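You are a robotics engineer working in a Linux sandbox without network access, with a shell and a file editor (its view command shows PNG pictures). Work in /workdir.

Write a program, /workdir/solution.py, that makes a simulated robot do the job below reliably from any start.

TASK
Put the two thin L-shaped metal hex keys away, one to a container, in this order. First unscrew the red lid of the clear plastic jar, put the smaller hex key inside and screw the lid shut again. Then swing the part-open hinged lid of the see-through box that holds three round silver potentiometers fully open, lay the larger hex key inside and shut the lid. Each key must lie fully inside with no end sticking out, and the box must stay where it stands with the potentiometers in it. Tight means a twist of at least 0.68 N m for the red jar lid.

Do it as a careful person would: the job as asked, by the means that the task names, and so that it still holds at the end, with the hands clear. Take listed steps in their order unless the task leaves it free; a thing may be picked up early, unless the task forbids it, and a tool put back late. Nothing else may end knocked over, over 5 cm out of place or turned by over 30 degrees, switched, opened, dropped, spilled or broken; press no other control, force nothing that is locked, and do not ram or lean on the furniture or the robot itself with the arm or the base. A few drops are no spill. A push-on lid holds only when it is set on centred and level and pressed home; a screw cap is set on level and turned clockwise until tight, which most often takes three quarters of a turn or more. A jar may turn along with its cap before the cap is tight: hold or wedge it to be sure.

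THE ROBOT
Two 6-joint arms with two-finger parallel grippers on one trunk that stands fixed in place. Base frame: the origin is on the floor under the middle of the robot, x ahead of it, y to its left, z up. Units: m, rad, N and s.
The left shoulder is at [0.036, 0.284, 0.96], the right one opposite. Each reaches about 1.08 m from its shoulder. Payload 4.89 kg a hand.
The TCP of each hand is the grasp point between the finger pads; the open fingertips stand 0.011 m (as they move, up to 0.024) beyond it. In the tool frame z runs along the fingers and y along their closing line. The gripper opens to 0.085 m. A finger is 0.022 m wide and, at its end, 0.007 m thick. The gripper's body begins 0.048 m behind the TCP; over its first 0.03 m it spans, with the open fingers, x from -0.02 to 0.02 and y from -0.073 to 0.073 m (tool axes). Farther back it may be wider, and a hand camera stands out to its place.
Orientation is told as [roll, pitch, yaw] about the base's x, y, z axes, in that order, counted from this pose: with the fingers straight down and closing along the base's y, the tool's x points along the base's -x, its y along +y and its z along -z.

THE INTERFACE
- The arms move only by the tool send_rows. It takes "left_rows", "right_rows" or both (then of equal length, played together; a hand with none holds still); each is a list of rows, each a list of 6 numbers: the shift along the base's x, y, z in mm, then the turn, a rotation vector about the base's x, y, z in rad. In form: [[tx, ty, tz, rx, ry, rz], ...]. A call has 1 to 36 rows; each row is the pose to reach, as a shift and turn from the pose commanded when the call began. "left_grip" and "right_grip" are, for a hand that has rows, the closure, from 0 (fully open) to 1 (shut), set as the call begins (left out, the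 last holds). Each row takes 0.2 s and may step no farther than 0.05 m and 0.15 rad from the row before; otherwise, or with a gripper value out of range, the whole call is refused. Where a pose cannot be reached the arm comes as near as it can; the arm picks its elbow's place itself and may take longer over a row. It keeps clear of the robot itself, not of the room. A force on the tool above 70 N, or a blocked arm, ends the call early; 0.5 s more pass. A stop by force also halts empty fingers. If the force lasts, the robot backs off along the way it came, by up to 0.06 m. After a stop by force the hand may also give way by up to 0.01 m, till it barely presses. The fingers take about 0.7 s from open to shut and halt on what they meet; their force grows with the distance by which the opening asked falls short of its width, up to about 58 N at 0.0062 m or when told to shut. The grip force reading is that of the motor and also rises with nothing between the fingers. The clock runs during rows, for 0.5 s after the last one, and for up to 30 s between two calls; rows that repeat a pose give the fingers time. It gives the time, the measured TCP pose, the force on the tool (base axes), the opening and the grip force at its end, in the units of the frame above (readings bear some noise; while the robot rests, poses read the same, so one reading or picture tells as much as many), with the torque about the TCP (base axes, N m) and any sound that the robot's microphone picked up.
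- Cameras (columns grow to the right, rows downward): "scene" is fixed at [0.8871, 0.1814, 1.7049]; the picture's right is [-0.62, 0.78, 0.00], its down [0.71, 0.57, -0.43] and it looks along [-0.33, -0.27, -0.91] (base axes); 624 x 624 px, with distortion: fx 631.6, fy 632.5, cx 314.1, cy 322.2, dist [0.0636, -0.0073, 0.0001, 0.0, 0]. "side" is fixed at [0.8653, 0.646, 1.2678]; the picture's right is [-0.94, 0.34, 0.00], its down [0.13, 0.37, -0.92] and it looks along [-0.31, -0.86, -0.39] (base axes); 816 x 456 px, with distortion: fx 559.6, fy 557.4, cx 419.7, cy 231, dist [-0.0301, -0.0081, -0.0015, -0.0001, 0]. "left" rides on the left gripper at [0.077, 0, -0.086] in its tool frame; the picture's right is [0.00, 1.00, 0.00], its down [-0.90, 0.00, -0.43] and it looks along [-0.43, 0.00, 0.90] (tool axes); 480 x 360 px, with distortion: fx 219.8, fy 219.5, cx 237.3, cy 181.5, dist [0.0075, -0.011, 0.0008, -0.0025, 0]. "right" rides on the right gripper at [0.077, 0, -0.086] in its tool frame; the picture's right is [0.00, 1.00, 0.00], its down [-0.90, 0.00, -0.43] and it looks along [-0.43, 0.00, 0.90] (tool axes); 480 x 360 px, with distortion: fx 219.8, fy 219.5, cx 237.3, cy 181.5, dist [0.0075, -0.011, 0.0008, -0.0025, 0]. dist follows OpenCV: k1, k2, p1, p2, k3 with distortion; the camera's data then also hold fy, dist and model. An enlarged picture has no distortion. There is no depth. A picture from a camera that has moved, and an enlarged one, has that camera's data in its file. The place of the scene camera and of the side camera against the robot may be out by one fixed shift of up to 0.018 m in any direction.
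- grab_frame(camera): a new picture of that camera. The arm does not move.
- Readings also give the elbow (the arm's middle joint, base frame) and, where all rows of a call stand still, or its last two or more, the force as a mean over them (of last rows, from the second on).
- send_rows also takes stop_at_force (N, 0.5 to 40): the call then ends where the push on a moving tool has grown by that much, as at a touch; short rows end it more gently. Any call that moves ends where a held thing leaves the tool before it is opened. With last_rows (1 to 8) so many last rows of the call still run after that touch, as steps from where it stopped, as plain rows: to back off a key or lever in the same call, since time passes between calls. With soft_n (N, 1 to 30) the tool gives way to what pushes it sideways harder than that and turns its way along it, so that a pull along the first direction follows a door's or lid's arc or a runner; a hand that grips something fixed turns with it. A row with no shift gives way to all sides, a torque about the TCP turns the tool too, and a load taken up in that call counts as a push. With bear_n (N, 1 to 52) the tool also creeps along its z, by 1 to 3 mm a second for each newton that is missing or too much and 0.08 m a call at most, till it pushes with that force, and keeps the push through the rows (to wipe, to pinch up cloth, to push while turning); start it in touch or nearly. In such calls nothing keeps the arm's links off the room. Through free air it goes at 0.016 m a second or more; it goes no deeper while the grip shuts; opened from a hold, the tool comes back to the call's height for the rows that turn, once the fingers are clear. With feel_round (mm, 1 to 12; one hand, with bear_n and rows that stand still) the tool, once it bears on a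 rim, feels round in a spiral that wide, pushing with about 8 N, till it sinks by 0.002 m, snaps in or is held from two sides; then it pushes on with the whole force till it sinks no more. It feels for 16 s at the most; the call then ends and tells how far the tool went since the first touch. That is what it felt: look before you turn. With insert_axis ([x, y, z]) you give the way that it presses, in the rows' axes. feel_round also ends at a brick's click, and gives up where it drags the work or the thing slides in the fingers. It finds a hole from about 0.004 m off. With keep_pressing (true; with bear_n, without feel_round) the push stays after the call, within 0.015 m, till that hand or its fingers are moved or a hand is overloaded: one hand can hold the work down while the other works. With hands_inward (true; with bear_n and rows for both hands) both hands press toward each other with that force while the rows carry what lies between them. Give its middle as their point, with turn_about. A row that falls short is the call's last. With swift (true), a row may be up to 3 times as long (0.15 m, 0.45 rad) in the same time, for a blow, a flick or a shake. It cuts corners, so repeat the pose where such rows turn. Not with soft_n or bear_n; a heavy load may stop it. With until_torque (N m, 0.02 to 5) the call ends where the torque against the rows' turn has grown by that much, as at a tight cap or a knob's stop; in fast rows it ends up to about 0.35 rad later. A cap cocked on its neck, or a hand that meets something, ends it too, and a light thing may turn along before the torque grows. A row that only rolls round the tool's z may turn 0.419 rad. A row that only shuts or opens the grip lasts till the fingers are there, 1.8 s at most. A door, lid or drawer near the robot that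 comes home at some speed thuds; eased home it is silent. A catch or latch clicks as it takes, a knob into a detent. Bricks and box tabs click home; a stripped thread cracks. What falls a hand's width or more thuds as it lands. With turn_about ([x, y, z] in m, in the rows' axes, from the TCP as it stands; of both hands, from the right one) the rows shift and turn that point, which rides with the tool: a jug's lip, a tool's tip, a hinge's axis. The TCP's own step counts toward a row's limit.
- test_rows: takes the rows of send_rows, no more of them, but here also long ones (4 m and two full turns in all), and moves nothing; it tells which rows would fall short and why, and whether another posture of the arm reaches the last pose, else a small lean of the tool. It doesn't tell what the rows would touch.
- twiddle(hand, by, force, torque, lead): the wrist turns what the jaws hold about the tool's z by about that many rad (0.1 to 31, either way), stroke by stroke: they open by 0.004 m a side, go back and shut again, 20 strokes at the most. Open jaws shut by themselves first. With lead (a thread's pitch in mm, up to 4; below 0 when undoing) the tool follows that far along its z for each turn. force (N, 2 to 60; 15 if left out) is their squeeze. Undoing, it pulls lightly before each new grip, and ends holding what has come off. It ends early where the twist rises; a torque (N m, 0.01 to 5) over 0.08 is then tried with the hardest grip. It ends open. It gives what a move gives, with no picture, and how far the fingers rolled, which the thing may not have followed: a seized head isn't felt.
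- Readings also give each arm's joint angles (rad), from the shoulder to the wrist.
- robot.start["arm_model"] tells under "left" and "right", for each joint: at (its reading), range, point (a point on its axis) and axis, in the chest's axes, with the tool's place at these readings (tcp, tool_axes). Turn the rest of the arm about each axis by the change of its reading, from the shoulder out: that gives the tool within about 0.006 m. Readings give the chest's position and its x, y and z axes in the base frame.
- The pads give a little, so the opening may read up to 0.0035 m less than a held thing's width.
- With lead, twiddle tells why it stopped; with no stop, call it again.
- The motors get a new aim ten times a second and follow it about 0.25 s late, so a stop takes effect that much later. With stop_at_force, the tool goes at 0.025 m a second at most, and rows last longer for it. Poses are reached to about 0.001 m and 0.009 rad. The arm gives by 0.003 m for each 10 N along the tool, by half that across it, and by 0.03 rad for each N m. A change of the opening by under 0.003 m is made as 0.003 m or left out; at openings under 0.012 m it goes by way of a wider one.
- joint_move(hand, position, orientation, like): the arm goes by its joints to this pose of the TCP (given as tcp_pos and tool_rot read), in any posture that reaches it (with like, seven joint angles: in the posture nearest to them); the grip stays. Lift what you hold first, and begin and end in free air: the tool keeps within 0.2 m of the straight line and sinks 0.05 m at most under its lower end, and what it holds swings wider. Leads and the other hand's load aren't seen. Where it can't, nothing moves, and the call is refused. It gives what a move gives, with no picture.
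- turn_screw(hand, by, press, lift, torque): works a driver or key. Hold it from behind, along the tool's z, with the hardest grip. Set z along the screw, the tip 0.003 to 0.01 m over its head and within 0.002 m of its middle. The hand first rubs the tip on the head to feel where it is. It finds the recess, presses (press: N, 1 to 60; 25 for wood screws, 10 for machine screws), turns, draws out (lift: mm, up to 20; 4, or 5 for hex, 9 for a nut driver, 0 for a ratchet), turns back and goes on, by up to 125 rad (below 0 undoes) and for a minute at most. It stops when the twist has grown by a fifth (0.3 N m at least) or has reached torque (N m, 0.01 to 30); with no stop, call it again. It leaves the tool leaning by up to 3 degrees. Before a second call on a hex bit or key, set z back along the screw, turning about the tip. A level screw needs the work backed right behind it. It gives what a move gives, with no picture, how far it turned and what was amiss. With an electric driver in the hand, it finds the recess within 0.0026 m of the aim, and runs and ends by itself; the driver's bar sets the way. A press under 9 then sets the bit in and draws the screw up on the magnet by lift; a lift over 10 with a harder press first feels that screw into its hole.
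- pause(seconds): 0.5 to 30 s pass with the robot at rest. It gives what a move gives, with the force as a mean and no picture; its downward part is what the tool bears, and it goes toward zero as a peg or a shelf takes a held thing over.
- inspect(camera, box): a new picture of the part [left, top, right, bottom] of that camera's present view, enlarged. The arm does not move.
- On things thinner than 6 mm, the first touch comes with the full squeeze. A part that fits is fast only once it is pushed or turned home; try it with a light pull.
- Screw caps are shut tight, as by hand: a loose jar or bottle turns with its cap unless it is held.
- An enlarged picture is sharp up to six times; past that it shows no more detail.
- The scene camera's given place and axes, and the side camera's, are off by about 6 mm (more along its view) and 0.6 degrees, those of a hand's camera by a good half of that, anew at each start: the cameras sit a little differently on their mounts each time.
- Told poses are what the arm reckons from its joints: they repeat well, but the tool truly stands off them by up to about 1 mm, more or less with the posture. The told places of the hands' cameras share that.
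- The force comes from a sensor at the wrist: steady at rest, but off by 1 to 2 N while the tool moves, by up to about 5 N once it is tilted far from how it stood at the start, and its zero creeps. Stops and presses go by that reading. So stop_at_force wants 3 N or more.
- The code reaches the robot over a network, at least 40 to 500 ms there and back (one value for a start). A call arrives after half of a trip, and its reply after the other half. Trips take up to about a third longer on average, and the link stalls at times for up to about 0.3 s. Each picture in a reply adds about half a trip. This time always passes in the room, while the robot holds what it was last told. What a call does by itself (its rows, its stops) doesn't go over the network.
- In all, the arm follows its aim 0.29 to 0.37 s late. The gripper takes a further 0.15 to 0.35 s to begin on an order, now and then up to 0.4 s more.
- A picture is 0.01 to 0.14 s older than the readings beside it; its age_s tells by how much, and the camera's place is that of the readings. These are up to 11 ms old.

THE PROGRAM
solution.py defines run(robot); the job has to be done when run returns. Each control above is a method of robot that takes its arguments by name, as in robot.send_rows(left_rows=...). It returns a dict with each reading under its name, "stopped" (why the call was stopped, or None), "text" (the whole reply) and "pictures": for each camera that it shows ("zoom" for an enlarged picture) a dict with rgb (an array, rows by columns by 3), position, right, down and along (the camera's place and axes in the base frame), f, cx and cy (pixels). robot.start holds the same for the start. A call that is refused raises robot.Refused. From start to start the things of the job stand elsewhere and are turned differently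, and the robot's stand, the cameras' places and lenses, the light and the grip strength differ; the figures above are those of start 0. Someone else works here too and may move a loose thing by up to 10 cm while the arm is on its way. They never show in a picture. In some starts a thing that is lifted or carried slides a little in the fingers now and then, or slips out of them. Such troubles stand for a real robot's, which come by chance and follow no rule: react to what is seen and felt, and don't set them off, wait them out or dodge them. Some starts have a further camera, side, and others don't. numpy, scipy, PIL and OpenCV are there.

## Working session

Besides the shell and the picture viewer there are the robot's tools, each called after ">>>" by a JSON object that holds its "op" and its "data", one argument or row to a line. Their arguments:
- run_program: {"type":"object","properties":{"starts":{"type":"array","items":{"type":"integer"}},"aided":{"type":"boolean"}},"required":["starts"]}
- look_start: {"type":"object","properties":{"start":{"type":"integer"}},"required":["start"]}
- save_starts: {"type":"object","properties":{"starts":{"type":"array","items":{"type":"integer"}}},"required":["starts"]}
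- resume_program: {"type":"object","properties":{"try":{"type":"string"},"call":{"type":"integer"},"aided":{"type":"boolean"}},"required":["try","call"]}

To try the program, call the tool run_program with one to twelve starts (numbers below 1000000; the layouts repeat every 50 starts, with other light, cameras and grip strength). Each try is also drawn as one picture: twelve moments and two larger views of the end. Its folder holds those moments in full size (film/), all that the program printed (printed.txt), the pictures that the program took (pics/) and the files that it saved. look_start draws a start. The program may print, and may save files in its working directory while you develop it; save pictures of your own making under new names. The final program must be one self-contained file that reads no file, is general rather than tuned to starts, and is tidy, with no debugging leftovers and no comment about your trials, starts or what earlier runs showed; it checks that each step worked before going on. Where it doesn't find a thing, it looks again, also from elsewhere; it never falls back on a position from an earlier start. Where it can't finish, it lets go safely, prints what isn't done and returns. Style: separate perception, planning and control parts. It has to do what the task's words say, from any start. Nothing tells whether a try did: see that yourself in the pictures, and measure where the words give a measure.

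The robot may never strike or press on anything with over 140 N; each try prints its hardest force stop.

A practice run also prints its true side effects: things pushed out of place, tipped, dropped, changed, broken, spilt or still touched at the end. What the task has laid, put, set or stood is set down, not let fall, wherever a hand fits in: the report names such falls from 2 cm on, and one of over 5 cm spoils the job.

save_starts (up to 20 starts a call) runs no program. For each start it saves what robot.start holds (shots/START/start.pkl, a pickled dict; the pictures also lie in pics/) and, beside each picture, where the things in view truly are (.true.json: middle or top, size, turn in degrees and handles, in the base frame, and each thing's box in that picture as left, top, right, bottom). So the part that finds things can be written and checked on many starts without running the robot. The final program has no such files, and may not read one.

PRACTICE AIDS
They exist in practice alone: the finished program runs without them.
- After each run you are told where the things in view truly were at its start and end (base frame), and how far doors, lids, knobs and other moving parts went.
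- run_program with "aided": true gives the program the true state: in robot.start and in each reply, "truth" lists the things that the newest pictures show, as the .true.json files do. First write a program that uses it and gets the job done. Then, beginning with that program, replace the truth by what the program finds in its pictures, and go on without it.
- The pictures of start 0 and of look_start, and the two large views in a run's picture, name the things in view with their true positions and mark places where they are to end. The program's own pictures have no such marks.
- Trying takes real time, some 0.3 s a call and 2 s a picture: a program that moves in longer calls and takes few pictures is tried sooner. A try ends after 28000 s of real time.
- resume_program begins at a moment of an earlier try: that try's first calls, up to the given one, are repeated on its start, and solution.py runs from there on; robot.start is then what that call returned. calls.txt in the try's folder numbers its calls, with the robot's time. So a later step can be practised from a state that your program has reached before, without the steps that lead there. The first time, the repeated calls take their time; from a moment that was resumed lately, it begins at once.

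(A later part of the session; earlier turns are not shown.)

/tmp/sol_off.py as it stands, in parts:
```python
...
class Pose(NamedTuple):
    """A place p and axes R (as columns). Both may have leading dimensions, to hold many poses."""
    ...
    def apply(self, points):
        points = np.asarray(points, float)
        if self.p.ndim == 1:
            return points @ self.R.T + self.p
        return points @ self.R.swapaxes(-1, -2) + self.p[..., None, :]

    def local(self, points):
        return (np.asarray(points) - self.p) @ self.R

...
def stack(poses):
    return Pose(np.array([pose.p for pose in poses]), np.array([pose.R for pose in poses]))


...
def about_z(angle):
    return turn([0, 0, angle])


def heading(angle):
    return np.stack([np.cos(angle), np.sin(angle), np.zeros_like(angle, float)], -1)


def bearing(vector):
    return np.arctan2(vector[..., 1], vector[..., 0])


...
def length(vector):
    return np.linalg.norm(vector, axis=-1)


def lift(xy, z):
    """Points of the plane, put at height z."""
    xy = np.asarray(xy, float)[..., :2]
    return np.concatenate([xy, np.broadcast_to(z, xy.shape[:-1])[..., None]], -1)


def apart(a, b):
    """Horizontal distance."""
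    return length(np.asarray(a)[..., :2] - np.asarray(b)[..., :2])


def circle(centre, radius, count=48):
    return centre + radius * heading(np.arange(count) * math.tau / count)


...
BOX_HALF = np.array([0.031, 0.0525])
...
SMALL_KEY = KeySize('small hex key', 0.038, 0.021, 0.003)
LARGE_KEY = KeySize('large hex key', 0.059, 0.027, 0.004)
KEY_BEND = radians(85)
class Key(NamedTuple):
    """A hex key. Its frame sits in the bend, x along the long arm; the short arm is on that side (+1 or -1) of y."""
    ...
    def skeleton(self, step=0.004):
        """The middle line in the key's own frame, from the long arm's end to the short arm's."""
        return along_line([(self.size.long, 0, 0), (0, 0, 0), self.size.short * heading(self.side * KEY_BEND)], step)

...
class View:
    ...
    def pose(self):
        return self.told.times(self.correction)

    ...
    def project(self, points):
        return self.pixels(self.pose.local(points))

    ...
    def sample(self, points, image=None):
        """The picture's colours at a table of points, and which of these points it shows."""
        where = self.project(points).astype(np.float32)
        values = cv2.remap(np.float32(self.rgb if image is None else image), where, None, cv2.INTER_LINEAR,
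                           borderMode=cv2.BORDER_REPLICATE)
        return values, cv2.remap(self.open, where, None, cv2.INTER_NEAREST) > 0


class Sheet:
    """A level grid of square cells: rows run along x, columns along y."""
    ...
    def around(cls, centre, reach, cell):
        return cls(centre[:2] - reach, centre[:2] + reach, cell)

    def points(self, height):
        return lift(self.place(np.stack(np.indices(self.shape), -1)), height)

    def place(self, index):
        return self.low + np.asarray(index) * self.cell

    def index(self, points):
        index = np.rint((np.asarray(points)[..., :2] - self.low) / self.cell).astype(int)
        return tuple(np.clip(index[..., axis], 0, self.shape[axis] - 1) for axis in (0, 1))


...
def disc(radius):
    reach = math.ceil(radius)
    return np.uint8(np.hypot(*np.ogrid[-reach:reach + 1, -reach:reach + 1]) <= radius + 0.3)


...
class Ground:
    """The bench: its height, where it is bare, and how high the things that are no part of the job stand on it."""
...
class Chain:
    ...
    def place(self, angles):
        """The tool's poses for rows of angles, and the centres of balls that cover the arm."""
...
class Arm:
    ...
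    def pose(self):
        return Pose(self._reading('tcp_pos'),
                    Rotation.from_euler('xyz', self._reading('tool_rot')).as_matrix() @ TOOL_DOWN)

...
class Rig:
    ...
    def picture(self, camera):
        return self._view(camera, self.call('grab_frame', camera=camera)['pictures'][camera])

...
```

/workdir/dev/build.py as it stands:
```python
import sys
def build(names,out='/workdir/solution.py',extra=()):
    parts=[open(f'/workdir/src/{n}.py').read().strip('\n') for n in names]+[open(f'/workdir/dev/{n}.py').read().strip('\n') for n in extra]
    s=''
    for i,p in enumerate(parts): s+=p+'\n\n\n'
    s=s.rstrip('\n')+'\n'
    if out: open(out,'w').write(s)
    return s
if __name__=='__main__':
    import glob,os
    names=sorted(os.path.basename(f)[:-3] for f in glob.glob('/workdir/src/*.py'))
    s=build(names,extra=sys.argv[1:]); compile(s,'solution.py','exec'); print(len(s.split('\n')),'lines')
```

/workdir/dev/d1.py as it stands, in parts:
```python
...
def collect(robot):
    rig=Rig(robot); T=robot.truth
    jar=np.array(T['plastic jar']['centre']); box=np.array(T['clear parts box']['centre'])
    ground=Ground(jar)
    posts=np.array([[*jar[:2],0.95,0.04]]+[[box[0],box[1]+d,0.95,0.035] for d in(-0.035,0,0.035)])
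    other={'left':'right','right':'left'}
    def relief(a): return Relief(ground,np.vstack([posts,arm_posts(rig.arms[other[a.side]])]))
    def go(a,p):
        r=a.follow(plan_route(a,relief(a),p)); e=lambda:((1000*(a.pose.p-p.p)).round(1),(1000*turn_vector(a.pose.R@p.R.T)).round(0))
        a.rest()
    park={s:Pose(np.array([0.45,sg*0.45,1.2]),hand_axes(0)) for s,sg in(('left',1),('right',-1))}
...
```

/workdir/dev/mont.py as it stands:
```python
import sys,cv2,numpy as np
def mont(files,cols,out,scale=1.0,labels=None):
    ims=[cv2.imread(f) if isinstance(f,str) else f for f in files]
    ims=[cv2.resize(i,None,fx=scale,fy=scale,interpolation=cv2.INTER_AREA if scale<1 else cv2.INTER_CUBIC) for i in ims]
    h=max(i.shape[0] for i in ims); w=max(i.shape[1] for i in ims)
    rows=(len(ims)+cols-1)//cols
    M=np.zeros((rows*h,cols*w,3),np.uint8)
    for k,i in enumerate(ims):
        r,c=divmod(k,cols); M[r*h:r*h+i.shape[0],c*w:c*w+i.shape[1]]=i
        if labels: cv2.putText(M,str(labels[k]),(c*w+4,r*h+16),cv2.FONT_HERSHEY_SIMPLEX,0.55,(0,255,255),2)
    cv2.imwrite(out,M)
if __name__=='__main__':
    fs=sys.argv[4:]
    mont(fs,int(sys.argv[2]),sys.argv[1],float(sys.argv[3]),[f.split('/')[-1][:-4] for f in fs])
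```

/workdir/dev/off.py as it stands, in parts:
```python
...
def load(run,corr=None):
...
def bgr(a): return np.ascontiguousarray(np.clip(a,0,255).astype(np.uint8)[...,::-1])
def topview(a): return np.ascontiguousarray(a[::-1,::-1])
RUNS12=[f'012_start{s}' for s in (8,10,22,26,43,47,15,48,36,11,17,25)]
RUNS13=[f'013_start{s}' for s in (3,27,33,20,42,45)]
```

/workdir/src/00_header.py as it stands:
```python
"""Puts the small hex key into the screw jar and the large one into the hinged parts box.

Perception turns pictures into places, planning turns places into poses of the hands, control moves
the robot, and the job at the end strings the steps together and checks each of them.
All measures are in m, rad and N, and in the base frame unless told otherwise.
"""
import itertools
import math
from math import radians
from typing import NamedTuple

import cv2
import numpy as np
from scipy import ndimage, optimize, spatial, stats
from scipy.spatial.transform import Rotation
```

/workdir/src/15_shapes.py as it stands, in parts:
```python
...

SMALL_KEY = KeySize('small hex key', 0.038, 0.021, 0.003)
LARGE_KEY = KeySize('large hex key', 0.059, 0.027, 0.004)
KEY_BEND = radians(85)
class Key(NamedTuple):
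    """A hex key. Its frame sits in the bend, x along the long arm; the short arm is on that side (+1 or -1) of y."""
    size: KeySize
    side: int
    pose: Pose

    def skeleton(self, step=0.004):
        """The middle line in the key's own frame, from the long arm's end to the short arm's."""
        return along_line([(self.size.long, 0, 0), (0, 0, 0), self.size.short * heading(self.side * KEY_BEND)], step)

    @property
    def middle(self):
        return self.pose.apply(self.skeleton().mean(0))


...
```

View /tmp/m.png

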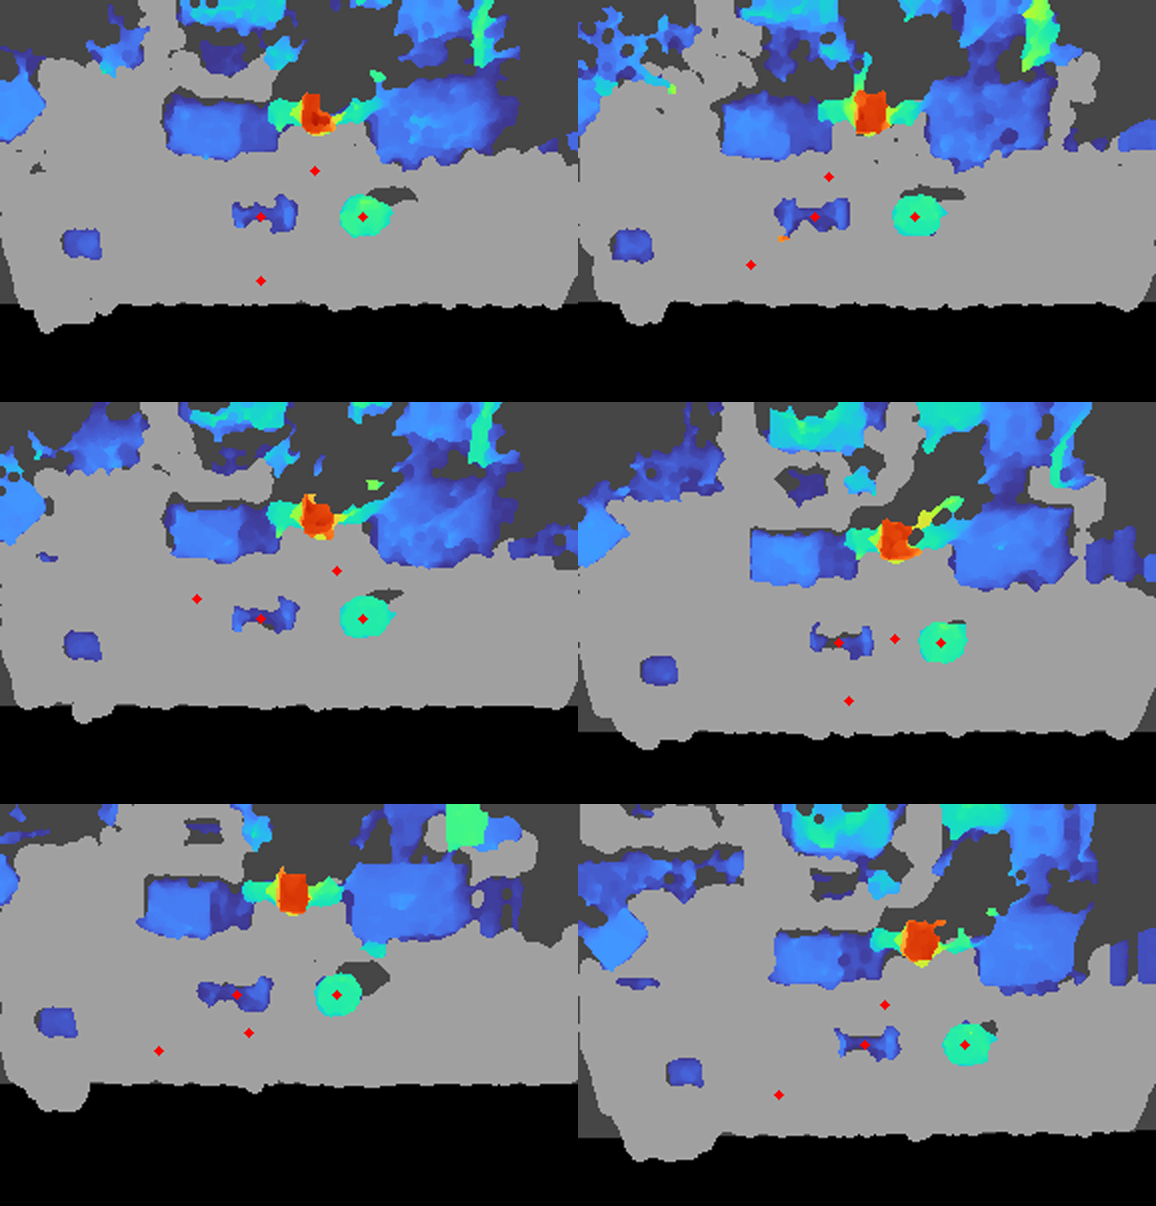

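```bash
cd /workdir && cat > /tmp/a.py <<'EOF'
exec(open('/workdir/dev/off.py').read())
cal=pickle.load(open('/tmp/cal.pkl','rb'))
ims=[]
for run in RUNS12:
    corr={c:Pose(*v) for c,v in cal[run][0].items()}; H=cal[run][1]
    V=load(run,corr); T=V[-1].truth
    for n in ('small hex key','large hex key'):
        c=np.array(T[n]['centre']); sh=Sheet.around(c,0.045,0.0006)
        tiles=[v for v in V if v.tag=='tile']
        tv=min(tiles,key=lambda v:length(v.project(c)-v.size/2))
        hv=[v for v in V if v.tag==n]
        for v in [tv]+hv[:1]:
            a,s=v.sample(sh.points(H+0.002)); ims.append(topview(bgr(a*s[...,None])))
        if not hv: ims.append(ims[-1]*0)
mont(ims,8,'/tmp/m.png',1)
print(tv.size,hv[0].size)
EOF
python /tmp/a.py
```

```text
[624 624] [480 358]
```

View /tmp/m.png

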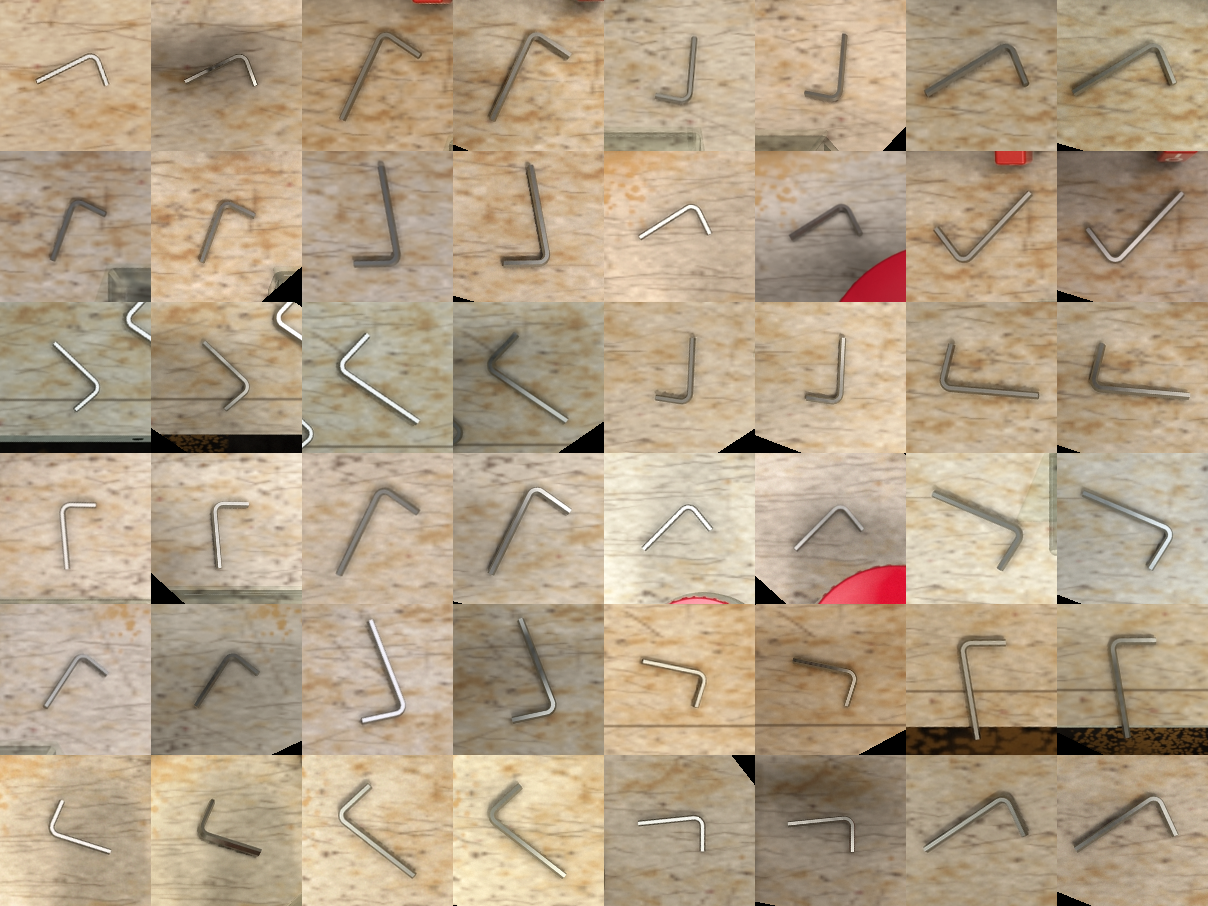

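```bash
cd /workdir && cat > src/23_keys.py <<'EOF'
# ======================================================================================
# Perception: the hex keys
# ======================================================================================

def stroke(image, *pieces):
    """For every cell the weighted sum of the image's means along pieces (weight, offset, offset) next to it."""
    reach = math.ceil(max(abs(end[:2]).max() for _, *ends in pieces for end in ends)) + 1
    kernel = np.zeros((2 * reach + 1,) * 2, np.float32)
    for weight, start, end in pieces:
        spots = np.linspace(start[:2], end[:2], 2 * reach) + reach
        for corner in itertools.product((0, 1), repeat=2):
            cells = spots.astype(int) + corner
            np.add.at(kernel, tuple(cells.T), weight * (1 - abs(spots - cells)).prod(1) / len(spots))
    return cv2.filter2D(image, -1, kernel, borderType=cv2.BORDER_CONSTANT)


def bar_evidence(slopes, angle, thick, cell):
    """From 0 to 1: do two lone, straight edges run along the angle, that far apart, on both sides of a cell?"""
    along, across = heading(angle) * 0.001 / cell, heading(angle + math.pi / 2) * 0.001 / cell
    edges = abs(stroke(slopes @ np.float32(heading(angle + math.pi / 2)[:2]), (1, -2.5 * along, 2.5 * along)))
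    half = 500 * thick
    sides = [stroke(edges, (1, (half - 0.6) * way, (half + 0.6) * way)) for way in (across, -across)]
    flanks = stroke(edges, *((0.5, (half + 2.2) * way, (half + 4.5) * way) for way in (across, -across)))
    return np.clip(np.minimum(*sides) / (flanks + 0.012) - 1, 0, 2) / 2


def match_key(view, sheet, height, size, angles, allowed=True):
    """(score, key): the best fit of a key that lies level at that height, its long arm along one of the angles."""
    colours, shown = view.sample(sheet.points(height))
    red = cv2.GaussianBlur(np.log(colours[..., 0] + 20), (0, 0), 0.00035 / sheet.cell)
    slopes = np.stack(np.gradient(red), -1) * (cv2.erode(np.uint8(shown), disc(2)) * 0.001 / sheet.cell)[..., None]
    evidence = functools.cache(lambda degrees: bar_evidence(np.float32(slopes), radians(degrees), size.thick, sheet.cell))

    @functools.cache
    def arm_score(degrees, reach):
        way = heading(radians(degrees)) / sheet.cell
        return stroke(evidence(degrees % 180), (1, 0.006 * way, (reach - 0.002) * way),
                      (-0.3, (reach + 0.003) * way, (reach + 0.009) * way), (-0.3, -0.004 * way, -0.01 * way))

    best = 0.0, None
    for degrees, side in itertools.product(angles, (1, -1)):
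        long, short = arm_score(degrees, size.long), arm_score((degrees + side * round(math.degrees(KEY_BEND))) % 360, size.short)
        scores = (np.minimum(long, short) + long + short) / 3 * allowed
        if scores.max() > best[0]:
            bend = lift(sheet.place(np.unravel_index(scores.argmax(), scores.shape)), height)
            best = scores.max(), Key(size, side, Pose(bend, about_z(radians(degrees))))
    return best
EOF
sed -i 's/^import itertools/import functools\nimport itertools/' src/00_header.py
cat > /tmp/k.py <<'EOF'
exec(open('/workdir/dev/off.py').read())
cal=pickle.load(open('/tmp/cal.pkl','rb'))
ims=[]
for run in RUNS12:
    corr={c:Pose(*v) for c,v in cal[run][0].items()}; H=cal[run][1]
    V=load(run,corr); T=V[-1].truth
    for size,oth in ((SMALL_KEY,LARGE_KEY),(LARGE_KEY,SMALL_KEY)):
        n=size.name
        c=np.array(T[n]['centre']); sh=Sheet.around(c,0.05,0.0006)
        tiles=[v for v in V if v.tag=='tile']
        tv=min(tiles,key=lambda v:length(v.project(c)-v.size/2))
        hv=[v for v in V if v.tag==n]; out=[]
        for v in [tv]+hv[:1]:
            t=time.time(); sc,k=match_key(v,sh,H+size.thick/2,size,range(0,360,5)); t=time.time()-t
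            so,_=match_key(v,sh,H+size.thick/2,oth,range(0,360,5))
            a,s=v.sample(sh.points(H+0.002)); im=bgr(a*s[...,None])
            P=(k.pose.apply(k.skeleton())[:,:2]-sh.low)/sh.cell
            for r,cc in P: cv2.circle(im,(round(cc),round(r)),1,(0,0,255),-1)
            ims.append(topview(im))
            yaw=math.degrees(bearing(k.pose.R[:,0])); out.append('%.2f (%.2f) side %d dyaw %4.0f c %s'%(sc,so,k.side,(yaw-T[n]['yaw']+180)%360-180,(1000*k.pose.local(c)[:2]).round(1)))
        print(run[4:],n[0],' | '.join(out),'%.2fs'%t)
mont(ims,8,'/tmp/m.png',1)
EOF
python /tmp/k.py
```

```text
start8 s 0.97 (0.68) side 1 dyaw  146 c [15.8  6.3] | 0.56 (0.46) side 1 dyaw  146 c [14.9  7.4] 0.47s
start8 l 0.39 (0.24) side 1 dyaw  148 c [25.4  9. ] | 0.43 (0.54) side 1 dyaw  148 c [21.6  8.5] 0.56s
start10 s 0.65 (0.46) side 1 dyaw  147 c [17.   7.1] | 0.56 (0.70) side 1 dyaw  142 c [14.4  5.8] 0.42s
start10 l 0.37 (0.46) side 1 dyaw  148 c [23.6 10.4] | 0.37 (0.58) side 1 dyaw  143 c [20.   8.3] 0.58s
start22 s 0.26 (0.67) side -1 dyaw  147 c [17.2  6.7] | 0.26 (0.42) side -1 dyaw   57 c [ 38.6 -33.4] 0.44s
start22 l 0.50 (0.34) side 1 dyaw  148 c [17.6  8.7] | 0.55 (0.58) side 1 dyaw  148 c [19.1  7.2] 0.60s
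start26 s 0.98 (0.63) side 1 dyaw  145 c [14.2  6.1] | 0.51 (0.64) side 1 dyaw  145 c [14.5  6.7] 0.42s
start26 l 0.77 (0.60) side 1 dyaw  147 c [22.5  7.5] | 0.53 (0.71) side 1 dyaw  147 c [22.9  7.1] 0.57s
start43 s 0.95 (0.66) side 1 dyaw  145 c [15.6  5.9] | 0.63 (0.53) side 1 dyaw  -30 c [  0.9 -44.4] 0.53s
start43 l 0.86 (0.74) side 1 dyaw  148 c [23.   9.7] | 0.64 (0.33) side 1 dyaw  148 c [23.7  8.8] 0.54s
start47 s 0.49 (0.43) side 1 dyaw  150 c [12.2  6.8] | 0.42 (0.55) side 1 dyaw  150 c [11.6  6.8] 0.45s
start47 l 0.28 (0.28) side 1 dyaw  148 c [23.1  8.8] | 0.30 (0.35) side 1 dyaw  143 c [23.4  4.3] 0.57s
start15 s 0.99 (0.60) side 1 dyaw  147 c [14.9  6.9] | 1.00 (0.68) side 1 dyaw  147 c [13.7  7.6] 0.44s
start15 l 0.29 (0.24) side 1 dyaw  145 c [22.6  7.3] | 0.48 (0.50) side 1 dyaw  150 c [21.1  8.3] 0.55s
start48 s 1.00 (0.72) side 1 dyaw  147 c [14.4  6.5] | 0.93 (0.59) side 1 dyaw  147 c [13.6  5.7] 0.44s
start48 l 0.20 (0.33) side 1 dyaw  147 c [22.7  5.7] | 0.44 (0.57) side 1 dyaw  147 c [21.2  9. ] 0.55s
start36 s 0.92 (0.69) side 1 dyaw  150 c [13.2  6.7] | 0.53 (0.68) side 1 dyaw  145 c [15.4  6.9] 0.45s
start36 l 0.63 (0.71) side 1 dyaw  147 c [23.   6.5] | 0.46 (0.50) side 1 dyaw  147 c [22.9  7.9] 0.58s
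start11 s 0.83 (0.68) side 1 dyaw  144 c [13.4  6.5] | 0.55 (0.44) side -1 dyaw   54 c [22.  13.6] 0.44s
start11 l 0.59 (0.63) side 1 dyaw  149 c [25.2  9.4] | 0.39 (0.39) side 1 dyaw  149 c [25.2  9.4] 0.62s
start17 s 0.96 (0.71) side 1 dyaw  145 c [15.5  5.9] | 0.40 (0.60) side 1 dyaw  150 c [15.1  8. ] 0.46s
start17 l 0.57 (0.42) side 1 dyaw  147 c [22.9  6.9] | 0.29 (0.33) side 1 dyaw   67 c [-10.2  -5.5] 0.56s
start25 s 0.99 (0.65) side 1 dyaw  146 c [13.4  6.5] | 0.95 (0.64) side 1 dyaw  146 c [14.   6.4] 0.51s
start25 l 0.56 (0.56) side 1 dyaw  150 c [25.5 12. ] | 0.63 (0.66) side 1 dyaw  150 c [21.3 13.4] 0.54s
```

```bash
cd /workdir && cat > /tmp/k2.py <<'EOF'
exec(open('/workdir/dev/off.py').read())
cal=pickle.load(open('/tmp/cal.pkl','rb'))
ims=[]
for n,off,w in (('small hex key',(14.5,6.5),0),('large hex key',(22.7,8),0)):
  for run in RUNS12:
    corr={c:Pose(*v) for c,v in cal[run][0].items()}; H=cal[run][1]
    V=load(run,corr); T=V[-1].truth
    c=np.array(T[n]['centre']); R=about_z(radians(T[n]['yaw']+147)); p=Pose(lift(c-R@np.array([*off,0])/1000,H+0.002),R)
    sh=Sheet((-0.012,-0.012),(0.07,0.036),0.00025)
    tiles=[v for v in V if v.tag=='tile']
    tv=min(tiles,key=lambda v:length(v.project(c)-v.size/2))
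    hv=[v for v in V if v.tag==n]
    a,s=hv[0].sample(p.apply(sh.points(0))); im=bgr(a)
    for k in range(0,70,10): cv2.line(im,(0,48+4*k),(6,48+4*k),(255,0,0),1)
    for k in range(0,40,10): cv2.line(im,(48+4*k,0),(48+4*k,6),(255,0,0),1)
    ims.append(im)
mont(ims,6,'/tmp/m.png',1)
EOF
python /tmp/k2.py
```

```text
(no output)
```

View /tmp/m.png

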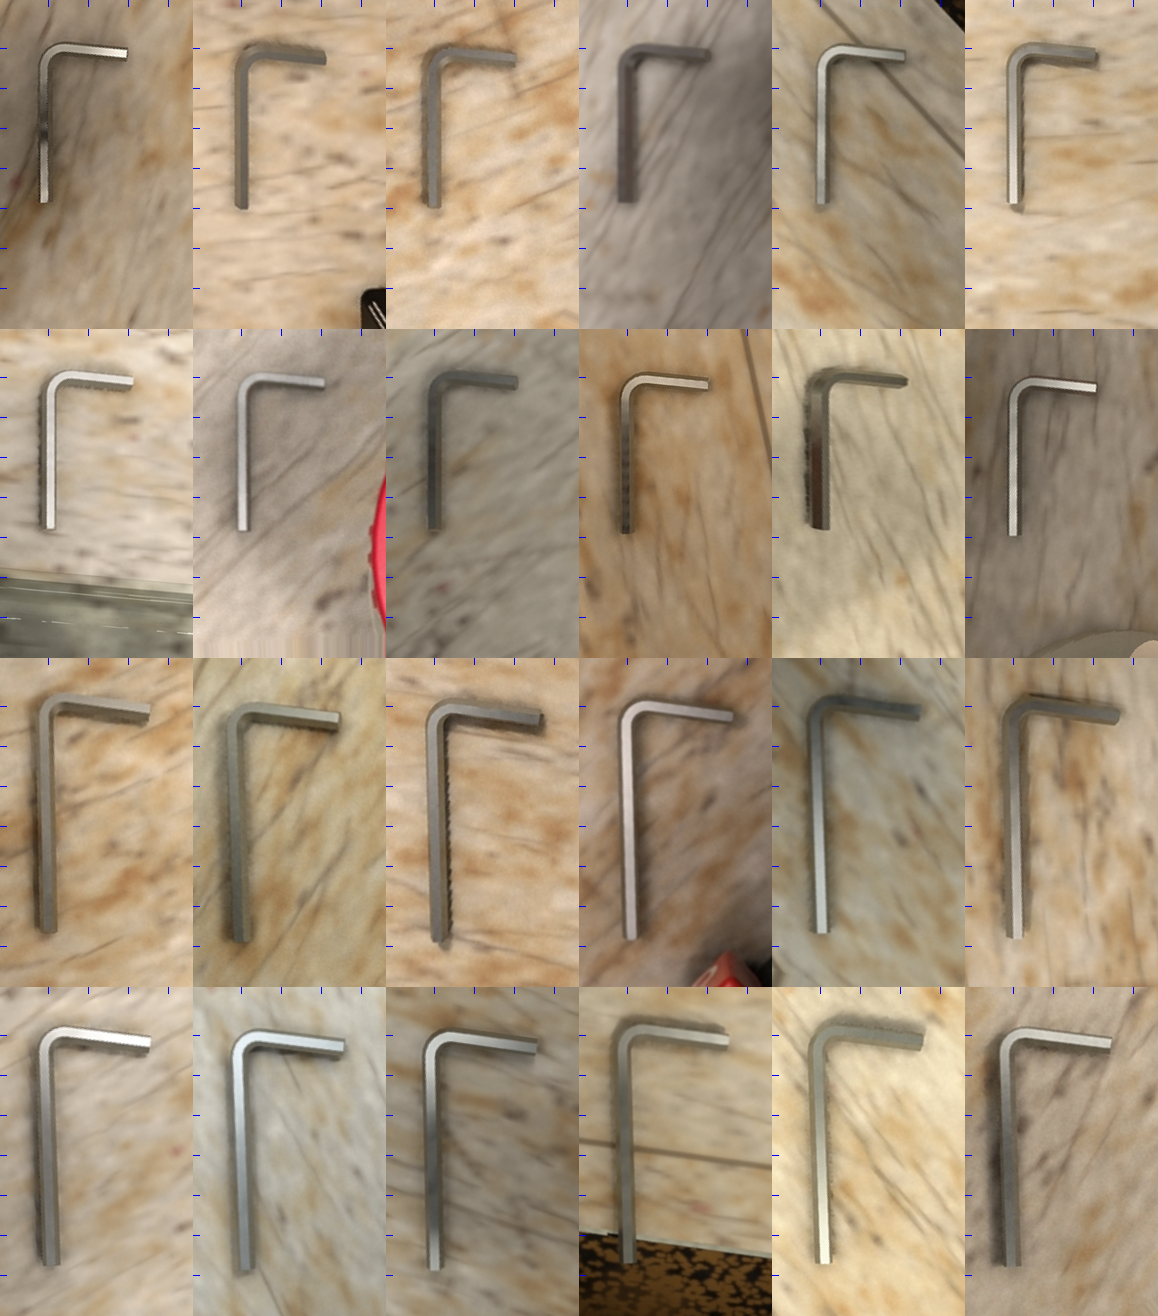

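```bash
cd /workdir && cat > src/23_keys.py <<'EOF'
# ======================================================================================
# Perception: the hex keys
# ======================================================================================

def stroke(image, *pieces):
    """For every cell the weighted sum of the image's means along pieces (weight, offset, offset) next to it."""
    reach = math.ceil(max(abs(end[:2]).max() for _, *ends in pieces for end in ends)) + 1
    kernel = np.zeros((2 * reach + 1,) * 2, np.float32)
    for weight, start, end in pieces:
        spots = np.linspace(start[:2], end[:2], 2 * reach) + reach
        for corner in itertools.product((0, 1), repeat=2):
            cells = spots.astype(int) + corner
            np.add.at(kernel, tuple(cells.T), weight * (1 - abs(spots - cells)).prod(1) / len(spots))
    return cv2.filter2D(image, -1, kernel, borderType=cv2.BORDER_CONSTANT)


class KeyMatcher:
    """Looks for keys that lie level at one height: thin straight bars that stand out from what is around them."""

    def __init__(self, view, sheet, height):
        self.sheet, self.height = sheet, height
        colours, shown = view.sample(sheet.points(height))
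        red = cv2.GaussianBlur(colours[..., 0], (0, 0), 0.0002 / sheet.cell)
        usual = cv2.medianBlur(np.uint8(red), 2 * round(0.008 / sheet.cell) + 1)
        self.contrast = np.log((red + 20) / (usual + np.float32(20))) * shown
        self._bars, self._arms = functools.cache(self._bars), functools.cache(self._arms)

    def _bars(self, degrees):
        along, across = (heading(radians(angle)) / self.sheet.cell for angle in (degrees, degrees + 90))
        lines = abs(stroke(self.contrast, (1, -0.002 * along, 0.002 * along)))
        core = stroke(lines, (1, -0.0018 * across, 0.0018 * across))
        flanks = stroke(lines, (0.5, 0.0045 * across, 0.0065 * across), (0.5, -0.0045 * across, -0.0065 * across))
        return np.clip((core - flanks) / (core + 0.15), 0, 1)

    def _arms(self, degrees, reach):
        way = heading(radians(degrees)) / self.sheet.cell
        bars = self._bars(degrees % 180)
        inner = stroke(bars, (1, 0.005 * way, 0.6 * reach * way), (-0.5, -0.005 * way, -0.011 * way))
        outer = stroke(bars, (1, 0.6 * reach * way, (reach - 0.001) * way), (-0.5, (reach + 0.001) * way, (reach + 0.007) * way))
        return (inner + outer + 2 * np.minimum(inner, outer)) / 4

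    def best(self, size, angles=range(0, 360, 5), allowed=True):
        """(score, key) for the best fit with the long arm along one of the angles, which are in degrees."""
        best = 0.0, None
        for degrees, side in itertools.product(angles, (1, -1)):
            long = self._arms(degrees, size.long)
            short = self._arms((degrees + side * round(math.degrees(KEY_BEND))) % 360, size.short)
            scores = (long + short + 2 * np.minimum(long, short)) / 4 * allowed
            if scores.max() > best[0]:
                bend = lift(self.sheet.place(np.unravel_index(scores.argmax(), scores.shape)), self.height)
                best = scores.max(), Key(size, side, Pose(bend, about_z(radians(degrees))))
        return best
EOF
sed -i 's/0.038, 0.021, 0.003/0.0385, 0.0205, 0.003/; s/0.059, 0.027, 0.004/0.058, 0.0265, 0.004/' src/15_shapes.py
cat > /tmp/k.py <<'EOF'
exec(open('/workdir/dev/off.py').read())
cal=pickle.load(open('/tmp/cal.pkl','rb'))
ims=[]
for size,oth in ((SMALL_KEY,LARGE_KEY),(LARGE_KEY,SMALL_KEY)):
  for run in RUNS12+RUNS13:
        corr={c:Pose(*v) for c,v in cal[run][0].items()}; H=cal[run][1]
        V=load(run,corr); T=V[-1].truth
        n=size.name
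        c=np.array(T[n]['centre']); sh=Sheet.around(c,0.05,0.0006)
        tiles=[v for v in V if v.tag=='tile']
        tv=min(tiles,key=lambda v:length(v.project(c)-v.size/2))
        hv=[v for v in V if v.tag==n]; out=[]
        for v in [tv]+hv[:1]:
            t=time.time(); m=KeyMatcher(v,sh,H+size.thick/2); sc,k=m.best(size); t=time.time()-t
            so,_=m.best(oth)
            yaw=math.degrees(bearing(k.pose.R[:,0])); out.append('%.2f (%.2f) side %2d dyaw %4.0f c %-12s'%(sc,so,k.side,(yaw-T[n]['yaw']+180)%360-180,(1000*k.pose.local(c)[:2]).round(1)))
        print('%-8s'%run[4:],n[0],' | '.join(out))
print(t)
EOF
python /tmp/k.py
```

```text
start8   s 0.46 (0.27) side  1 dyaw  146 c [16.   6.9]  | 0.45 (0.26) side  1 dyaw  146 c [14.9  7.4] 
start10  s 0.45 (0.30) side  1 dyaw  142 c [16.8  6.2]  | 0.55 (0.35) side  1 dyaw  142 c [13.8  5.7] 
start22  s 0.56 (0.38) side  1 dyaw  147 c [14.9  5.8]  | 0.54 (0.35) side  1 dyaw  142 c [14.   6.3] 
start26  s 0.47 (0.26) side  1 dyaw  145 c [13.9  7. ]  | 0.51 (0.33) side  1 dyaw  145 c [14.2  6.1] 
start43  s 0.47 (0.31) side  1 dyaw  150 c [14.  6.]    | 0.48 (0.26) side  1 dyaw  145 c [12.6  5.5] 
start47  s 0.57 (0.33) side  1 dyaw  145 c [12.9  6.1]  | 0.56 (0.32) side  1 dyaw  145 c [12.4  4.9] 
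start15  s 0.46 (0.23) side  1 dyaw  147 c [14.9  6.9]  | 0.54 (0.33) side  1 dyaw  142 c [14.8  7. ] 
start48  s 0.44 (0.26) side  1 dyaw  142 c [15.3  5.7]  | 0.46 (0.26) side  1 dyaw  142 c [14.9  5.3] 
start36  s 0.48 (0.31) side  1 dyaw  150 c [13.2  6.7]  | 0.59 (0.36) side  1 dyaw  150 c [14.6  6.8] 
start11  s 0.53 (0.31) side  1 dyaw  149 c [11.8  6.8]  | 0.49 (0.31) side  1 dyaw  144 c [14.4  7.4] 
start17  s 0.52 (0.29) side  1 dyaw  145 c [15.5  5.9]  | 0.63 (0.40) side  1 dyaw  140 c [16.   6.4] 
start25  s 0.55 (0.30) side  1 dyaw  146 c [14.1  7. ]  | 0.54 (0.27) side  1 dyaw  146 c [13.4  6.5] 
start3   s 0.48 (0.29) side  1 dyaw  149 c [15.7  5.3] 
start27  s 0.44 (0.29) side  1 dyaw  144 c [16.1  5.5]  | 0.50 (0.32) side  1 dyaw  149 c [14.7  4.6] 
start33  s 0.51 (0.31) side  1 dyaw  147 c [13.3  5.3] 
start20  s 0.48 (0.26) side  1 dyaw  147 c [14.6  4.9] 
start42  s 0.59 (0.34) side  1 dyaw  145 c [15.9  7.9]  | 0.53 (0.30) side  1 dyaw  145 c [14.   8.3] 
start45  s 0.47 (0.29) side  1 dyaw  144 c [16.3  6.6] 
start8   l 0.39 (0.31) side  1 dyaw  148 c [24.8  7.4]  | 0.53 (0.37) side  1 dyaw  148 c [22.2 10.1] 
start10  l 0.50 (0.44) side  1 dyaw  148 c [22.1  7.8]  | 0.44 (0.33) side  1 dyaw  148 c [19.2 10.1] 
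start22  l 0.59 (0.49) side  1 dyaw  143 c [21.4  8. ]  | 0.59 (0.53) side  1 dyaw  143 c [21.2  5.6] 
start26  l 0.33 (0.28) side  1 dyaw  147 c [22.9  6.2]  | 0.40 (0.36) side  1 dyaw  152 c [23.6  6.7] 
start43  l 0.57 (0.46) side  1 dyaw  148 c [23.3  9.2]  | 0.46 (0.38) side  1 dyaw  148 c [24.1  9.1] 
start47  l 0.41 (0.34) side  1 dyaw  148 c [22.1  6.4]  | 0.36 (0.31) side  1 dyaw  148 c [23.9  7.1] 
start15  l 0.49 (0.38) side  1 dyaw  150 c [23.5  8.8]  | 0.54 (0.45) side  1 dyaw  150 c [21.9  9.3] 
start48  l 0.57 (0.49) side  1 dyaw  147 c [22.5  9. ]  | 0.48 (0.38) side  1 dyaw  147 c [20.3  7.9] 
start36  l 0.47 (0.39) side  1 dyaw  147 c [23.   6.5]  | 0.44 (0.37) side  1 dyaw  147 c [21.5  7.7] 
start11  l 0.40 (0.37) side  1 dyaw  144 c [22.9  9.2]  | 0.38 (0.34) side  1 dyaw  144 c [24.7  9.1] 
start17  l 0.44 (0.40) side  1 dyaw  147 c [24.5  5.9]  | 0.41 (0.35) side  1 dyaw  147 c [24.7  8.5] 
start25  l 0.44 (0.43) side  1 dyaw  150 c [25.6 11.1]  | 0.47 (0.41) side  1 dyaw  150 c [20.8 11.6] 
start3   l 0.49 (0.35) side  1 dyaw  148 c [24.9  5.6]  | 0.44 (0.43) side  1 dyaw  148 c [24.6  6.1] 
start27  l 0.58 (0.51) side  1 dyaw  149 c [23.6  7.6]  | 0.63 (0.54) side  1 dyaw  149 c [23.   5.9] 
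start33  l 0.41 (0.35) side  1 dyaw  150 c [23.1  7.3]  | 0.44 (0.39) side  1 dyaw  145 c [22.2  5.3] 
start20  l 0.45 (0.37) side  1 dyaw  146 c [25.1  9. ]  | 0.56 (0.46) side  1 dyaw  146 c [22.1  9.7] 
start42  l 0.60 (0.51) side  1 dyaw  144 c [18.8  8. ]  | 0.56 (0.49) side  1 dyaw  149 c [19.4  6.3] 
start45  l 0.52 (0.47) side  1 dyaw  149 c [20.8  8. ]  | 0.58 (0.50) side  1 dyaw  149 c [20.1  6.9] 
0.7851078510284424
```

```bash
cd /workdir && cat > /tmp/k3.py <<'EOF'
exec(open('/workdir/dev/off.py').read())
cal=pickle.load(open('/tmp/cal.pkl','rb'))
ims=[];labs=[]
for run in RUNS13:
    corr={c:Pose(*v) for c,v in cal[run][0].items()}; H=cal[run][1]
    V=load(run,corr); T=V[-1].truth; S=[v for v in V if v.tag=='survey']
    g=Ground((S[0:2],S[3:5],S[5:7]),H)
    tiles=[v for v in V if v.tag=='tile']; res=[]; t=time.time()
    for v,c in zip(tiles,[(x,y) for x in(0.70,0.91) for y in(-0.27,-0.05,0.17)]):
        sh=Sheet.around(np.array(c),0.16,0.0008); P=sh.points(0)
        ok=g.bare[g.sheet.index(P)]&(g.tops[g.sheet.index(P)]==0)&(apart(P,T['plastic jar']['centre'])>0.045)&~((abs(P-T['clear parts box']['centre'])[...,:2]<BOX_HALF+0.004).all(-1))
        m=KeyMatcher(v,sh,H+0.002)
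        for i in range(3):
            (a,ka),(b,kb)=m.best(SMALL_KEY,allowed=ok),m.best(LARGE_KEY,allowed=ok)
            sc,k=(a,ka) if a>1.15*b else (b,kb)
            if k is None: break
            ok=ok&(apart(P,k.pose.p)>0.012)&(apart(P,k.middle)>0.02)
            res.append((sc,k,v))
    res.sort(key=lambda r:-r[0]); out=[]; nf=0
    for sc,k,v in res[:9]:
        d=apart(k.middle,T[k.size.name]['centre']); out.append('%s%.2f%s'%(k.size.name[0],sc,'*' if d<0.012 else ''))
        if d>=0.012 and nf<4:
            nf+=1; sh=Sheet.around(k.middle,0.05,0.0006); im=bgr(v.sample(sh.points(H))[0])
            for r,cc in (k.pose.apply(k.skeleton())[:,:2]-sh.low)/sh.cell: cv2.circle(im,(round(cc),round(r)),1,(0,0,255),-1)
            ims.append(topview(im)); labs.append('%.2f'%sc)
    print(run,' '.join(out),'%.1fs'%(time.time()-t))
mont(ims,8,'/tmp/m.png',1,labs)
EOF
python /tmp/k3.py
```

```text
013_start3 s0.49 l0.48* s0.46* s0.45 s0.42 l0.42* s0.41 l0.36 s0.35 27.4s
013_start27 l0.58* s0.47 s0.46* s0.45* s0.45 l0.42 l0.42 s0.41 s0.34 26.7s
013_start33 s0.50* s0.44 l0.44 l0.41* l0.41 l0.38 l0.38 l0.37 s0.34 26.2s
013_start20 s0.51 s0.49* s0.47* l0.45 l0.45* s0.41 l0.36 s0.31 s0.30 25.8s
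013_start42 l0.60* s0.59* s0.59* s0.59* s0.43 l0.42 s0.39 s0.38 s0.35 26.2s
013_start45 l0.52* s0.52 s0.45* l0.37 l0.36 s0.34 l0.33 l0.32 l0.32 26.7s
```

View /tmp/m.png

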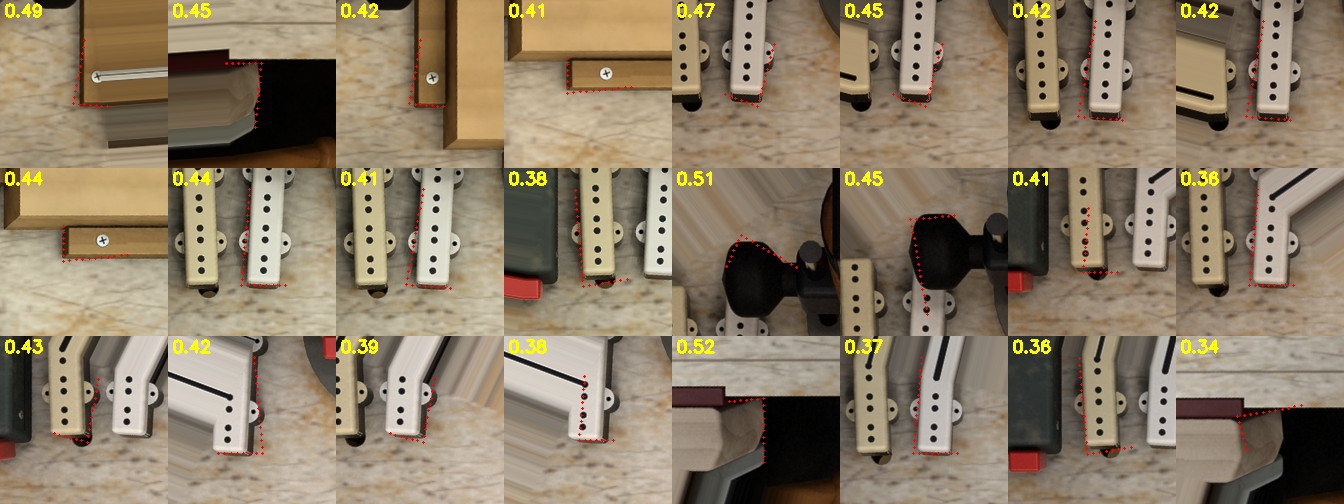

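```bash
cd /workdir && cat > src/23_keys.py <<'EOF'
# ======================================================================================
# Perception: the hex keys
# ======================================================================================

def stroke(image, *pieces):
    """For every cell the weighted sum of the image's means along pieces (weight, offset, offset) next to it."""
    reach = math.ceil(max(abs(end[:2]).max() for _, *ends in pieces for end in ends)) + 1
    kernel = np.zeros((2 * reach + 1,) * 2, np.float32)
    for weight, start, end in pieces:
        spots = np.linspace(start[:2], end[:2], 2 * reach) + reach
        cells = spots.astype(int) + np.array([[[0, 0]], [[0, 1]], [[1, 0]], [[1, 1]]])
        np.add.at(kernel, (cells[..., 0], cells[..., 1]), weight * (1 - abs(spots - cells)).prod(-1) / len(spots))
    return cv2.filter2D(image, -1, kernel, borderType=cv2.BORDER_CONSTANT)


def key_scores(view, sheet, height, angles):
    """For each size, side and angle (in degrees): how well a key with its bend in each cell fits the picture.

    A key is made of thin straight bars that stand out from a ground which is alike on both of their sides.
    """
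    colours, shown = view.sample(sheet.points(height))
    usual = np.log(cv2.medianBlur(np.uint8(colours), 2 * round(0.008 / sheet.cell) + 1) + np.float32(20))
    colours = np.log(colours + 20)
    contrast, smooth = (colours - usual)[..., 0] * shown, cv2.GaussianBlur(colours, (0, 0), 0.001 / sheet.cell)

    @functools.cache
    def bars(degrees):
        along, across = (heading(radians(angle)) / sheet.cell for angle in (degrees, degrees + 90))
        lines = abs(stroke(contrast, (1, -0.002 * along, 0.002 * along)))
        core = stroke(lines, (1, -0.0018 * across, 0.0018 * across))
        flanks = stroke(lines, (0.5, 0.0045 * across, 0.0065 * across), (0.5, -0.0045 * across, -0.0065 * across))
        step = abs(stroke(smooth, (1, 0.006 * across, 0.007 * across), (-1, -0.006 * across, -0.007 * across)))
        return np.clip((core - flanks) / (core + 0.15), 0, 1) / (1 + (step.sum(-1) / 0.9) ** 4)

    def arm(degrees, reach):
        way, evidence = heading(radians(degrees)) / sheet.cell, bars(degrees % 180)
        inner = stroke(evidence, (1, 0.005 * way, 0.6 * reach * way), (-0.5, -0.005 * way, -0.011 * way))
        outer = stroke(evidence, (1, 0.6 * reach * way, (reach - 0.001) * way),
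                       (-0.5, (reach + 0.001) * way, (reach + 0.007) * way))
        return both(inner, outer)

    def both(first, second):
        return (first + second) / 4 + np.minimum(first, second) / 2

    for size, degrees in itertools.product((SMALL_KEY, LARGE_KEY), angles):
        long = arm(degrees, size.long)
        for side in (1, -1):
            short = arm(degrees + side * round(math.degrees(KEY_BEND)), size.short)
            yield (size, side, degrees), both(long, short) * (size.long / SMALL_KEY.long) ** 0.35


def find_keys(view, sheet, height, allowed=True, angles=range(0, 360, 5), least=0.2):
    """(score, key) for all that looks like a key lying level at that height, the best first."""
    best, which, kinds = np.zeros(sheet.shape, np.float32), np.zeros(sheet.shape, int), []
    for kind, scores in key_scores(view, sheet, height, angles):
        which[scores > best], best = len(kinds), np.maximum(best, scores)
        kinds.append(kind)
    best, found = best * allowed, []
    peaks = np.argwhere((best > least) & (best == ndimage.maximum_filter(best, round(0.008 / sheet.cell))))
    for index in sorted(map(tuple, peaks), key=lambda index: -best[index]):
        size, side, degrees = kinds[which[index]]
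        key = Key(size, side, Pose(lift(sheet.place(index), height), about_z(radians(degrees))))
        if all(np.mean(spatial.distance.cdist(key.line(), other.line()).min(1) < 0.004) < 0.2 for _, other in found):
            found.append((best[index], key))
    return found
EOF
python - <<'EOF'
s=open('/workdir/src/15_shapes.py').read()
s=s.replace('''    @property
    def middle(self):
        return self.pose.apply(self.skeleton().mean(0))
''','''    def line(self):
        return self.pose.apply(self.skeleton())

    @property
    def middle(self):
        return self.line().mean(0)
''')
open('/workdir/src/15_shapes.py','w').write(s)
EOF
cat > /tmp/k3.py <<'EOF'
exec(open('/workdir/dev/off.py').read())
cal=pickle.load(open('/tmp/cal.pkl','rb'))
ims=[];labs=[]
for run in RUNS13+RUNS12:
    corr={c:Pose(*v) for c,v in cal[run][0].items()}; H=cal[run][1]
    V=load(run,corr); T=V[-1].truth
    tiles=[v for v in V if v.tag=='tile']; res=[]; t=time.time()
    for v,c in zip(tiles,[(x,y) for x in(0.70,0.91) for y in(-0.27,-0.05,0.17)]):
        sh=Sheet.around(np.array(c),0.16,float(sys.argv[1])); P=sh.points(0)
        ok=(apart(P,T['plastic jar']['centre'])>0.045)&~((abs(P-T['clear parts box']['centre'])[...,:2]<BOX_HALF+0.004).all(-1))
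        res+=[(s,k,v) for s,k in find_keys(v,sh,H+0.002,ok)]
    res.sort(key=lambda r:-r[0]); out=[]; nf=0
    for sc,k,v in res[:9]:
        d=apart(k.middle,T[k.size.name]['centre']); out.append('%s%.2f%s'%(k.size.name[0],sc,'*' if d<0.012 else ''))
        if d>=0.012 and nf<1:
            nf+=1; sh=Sheet.around(k.middle,0.05,0.0006); im=bgr(v.sample(sh.points(H))[0])
            for r,cc in (k.pose.apply(k.skeleton())[:,:2]-sh.low)/sh.cell: cv2.circle(im,(round(cc),round(r)),1,(0,0,255),-1)
            ims.append(topview(im)); labs.append('%.2f'%sc)
    print(run,' '.join(out),'%.1fs'%(time.time()-t))
mont(ims,6,'/tmp/m.png',1,labs)
EOF
python /tmp/k3.py 0.001
```

```text
Still running in the background as job /tmp/bash_jobs.1000/13080f729891 (pid 3160).
```

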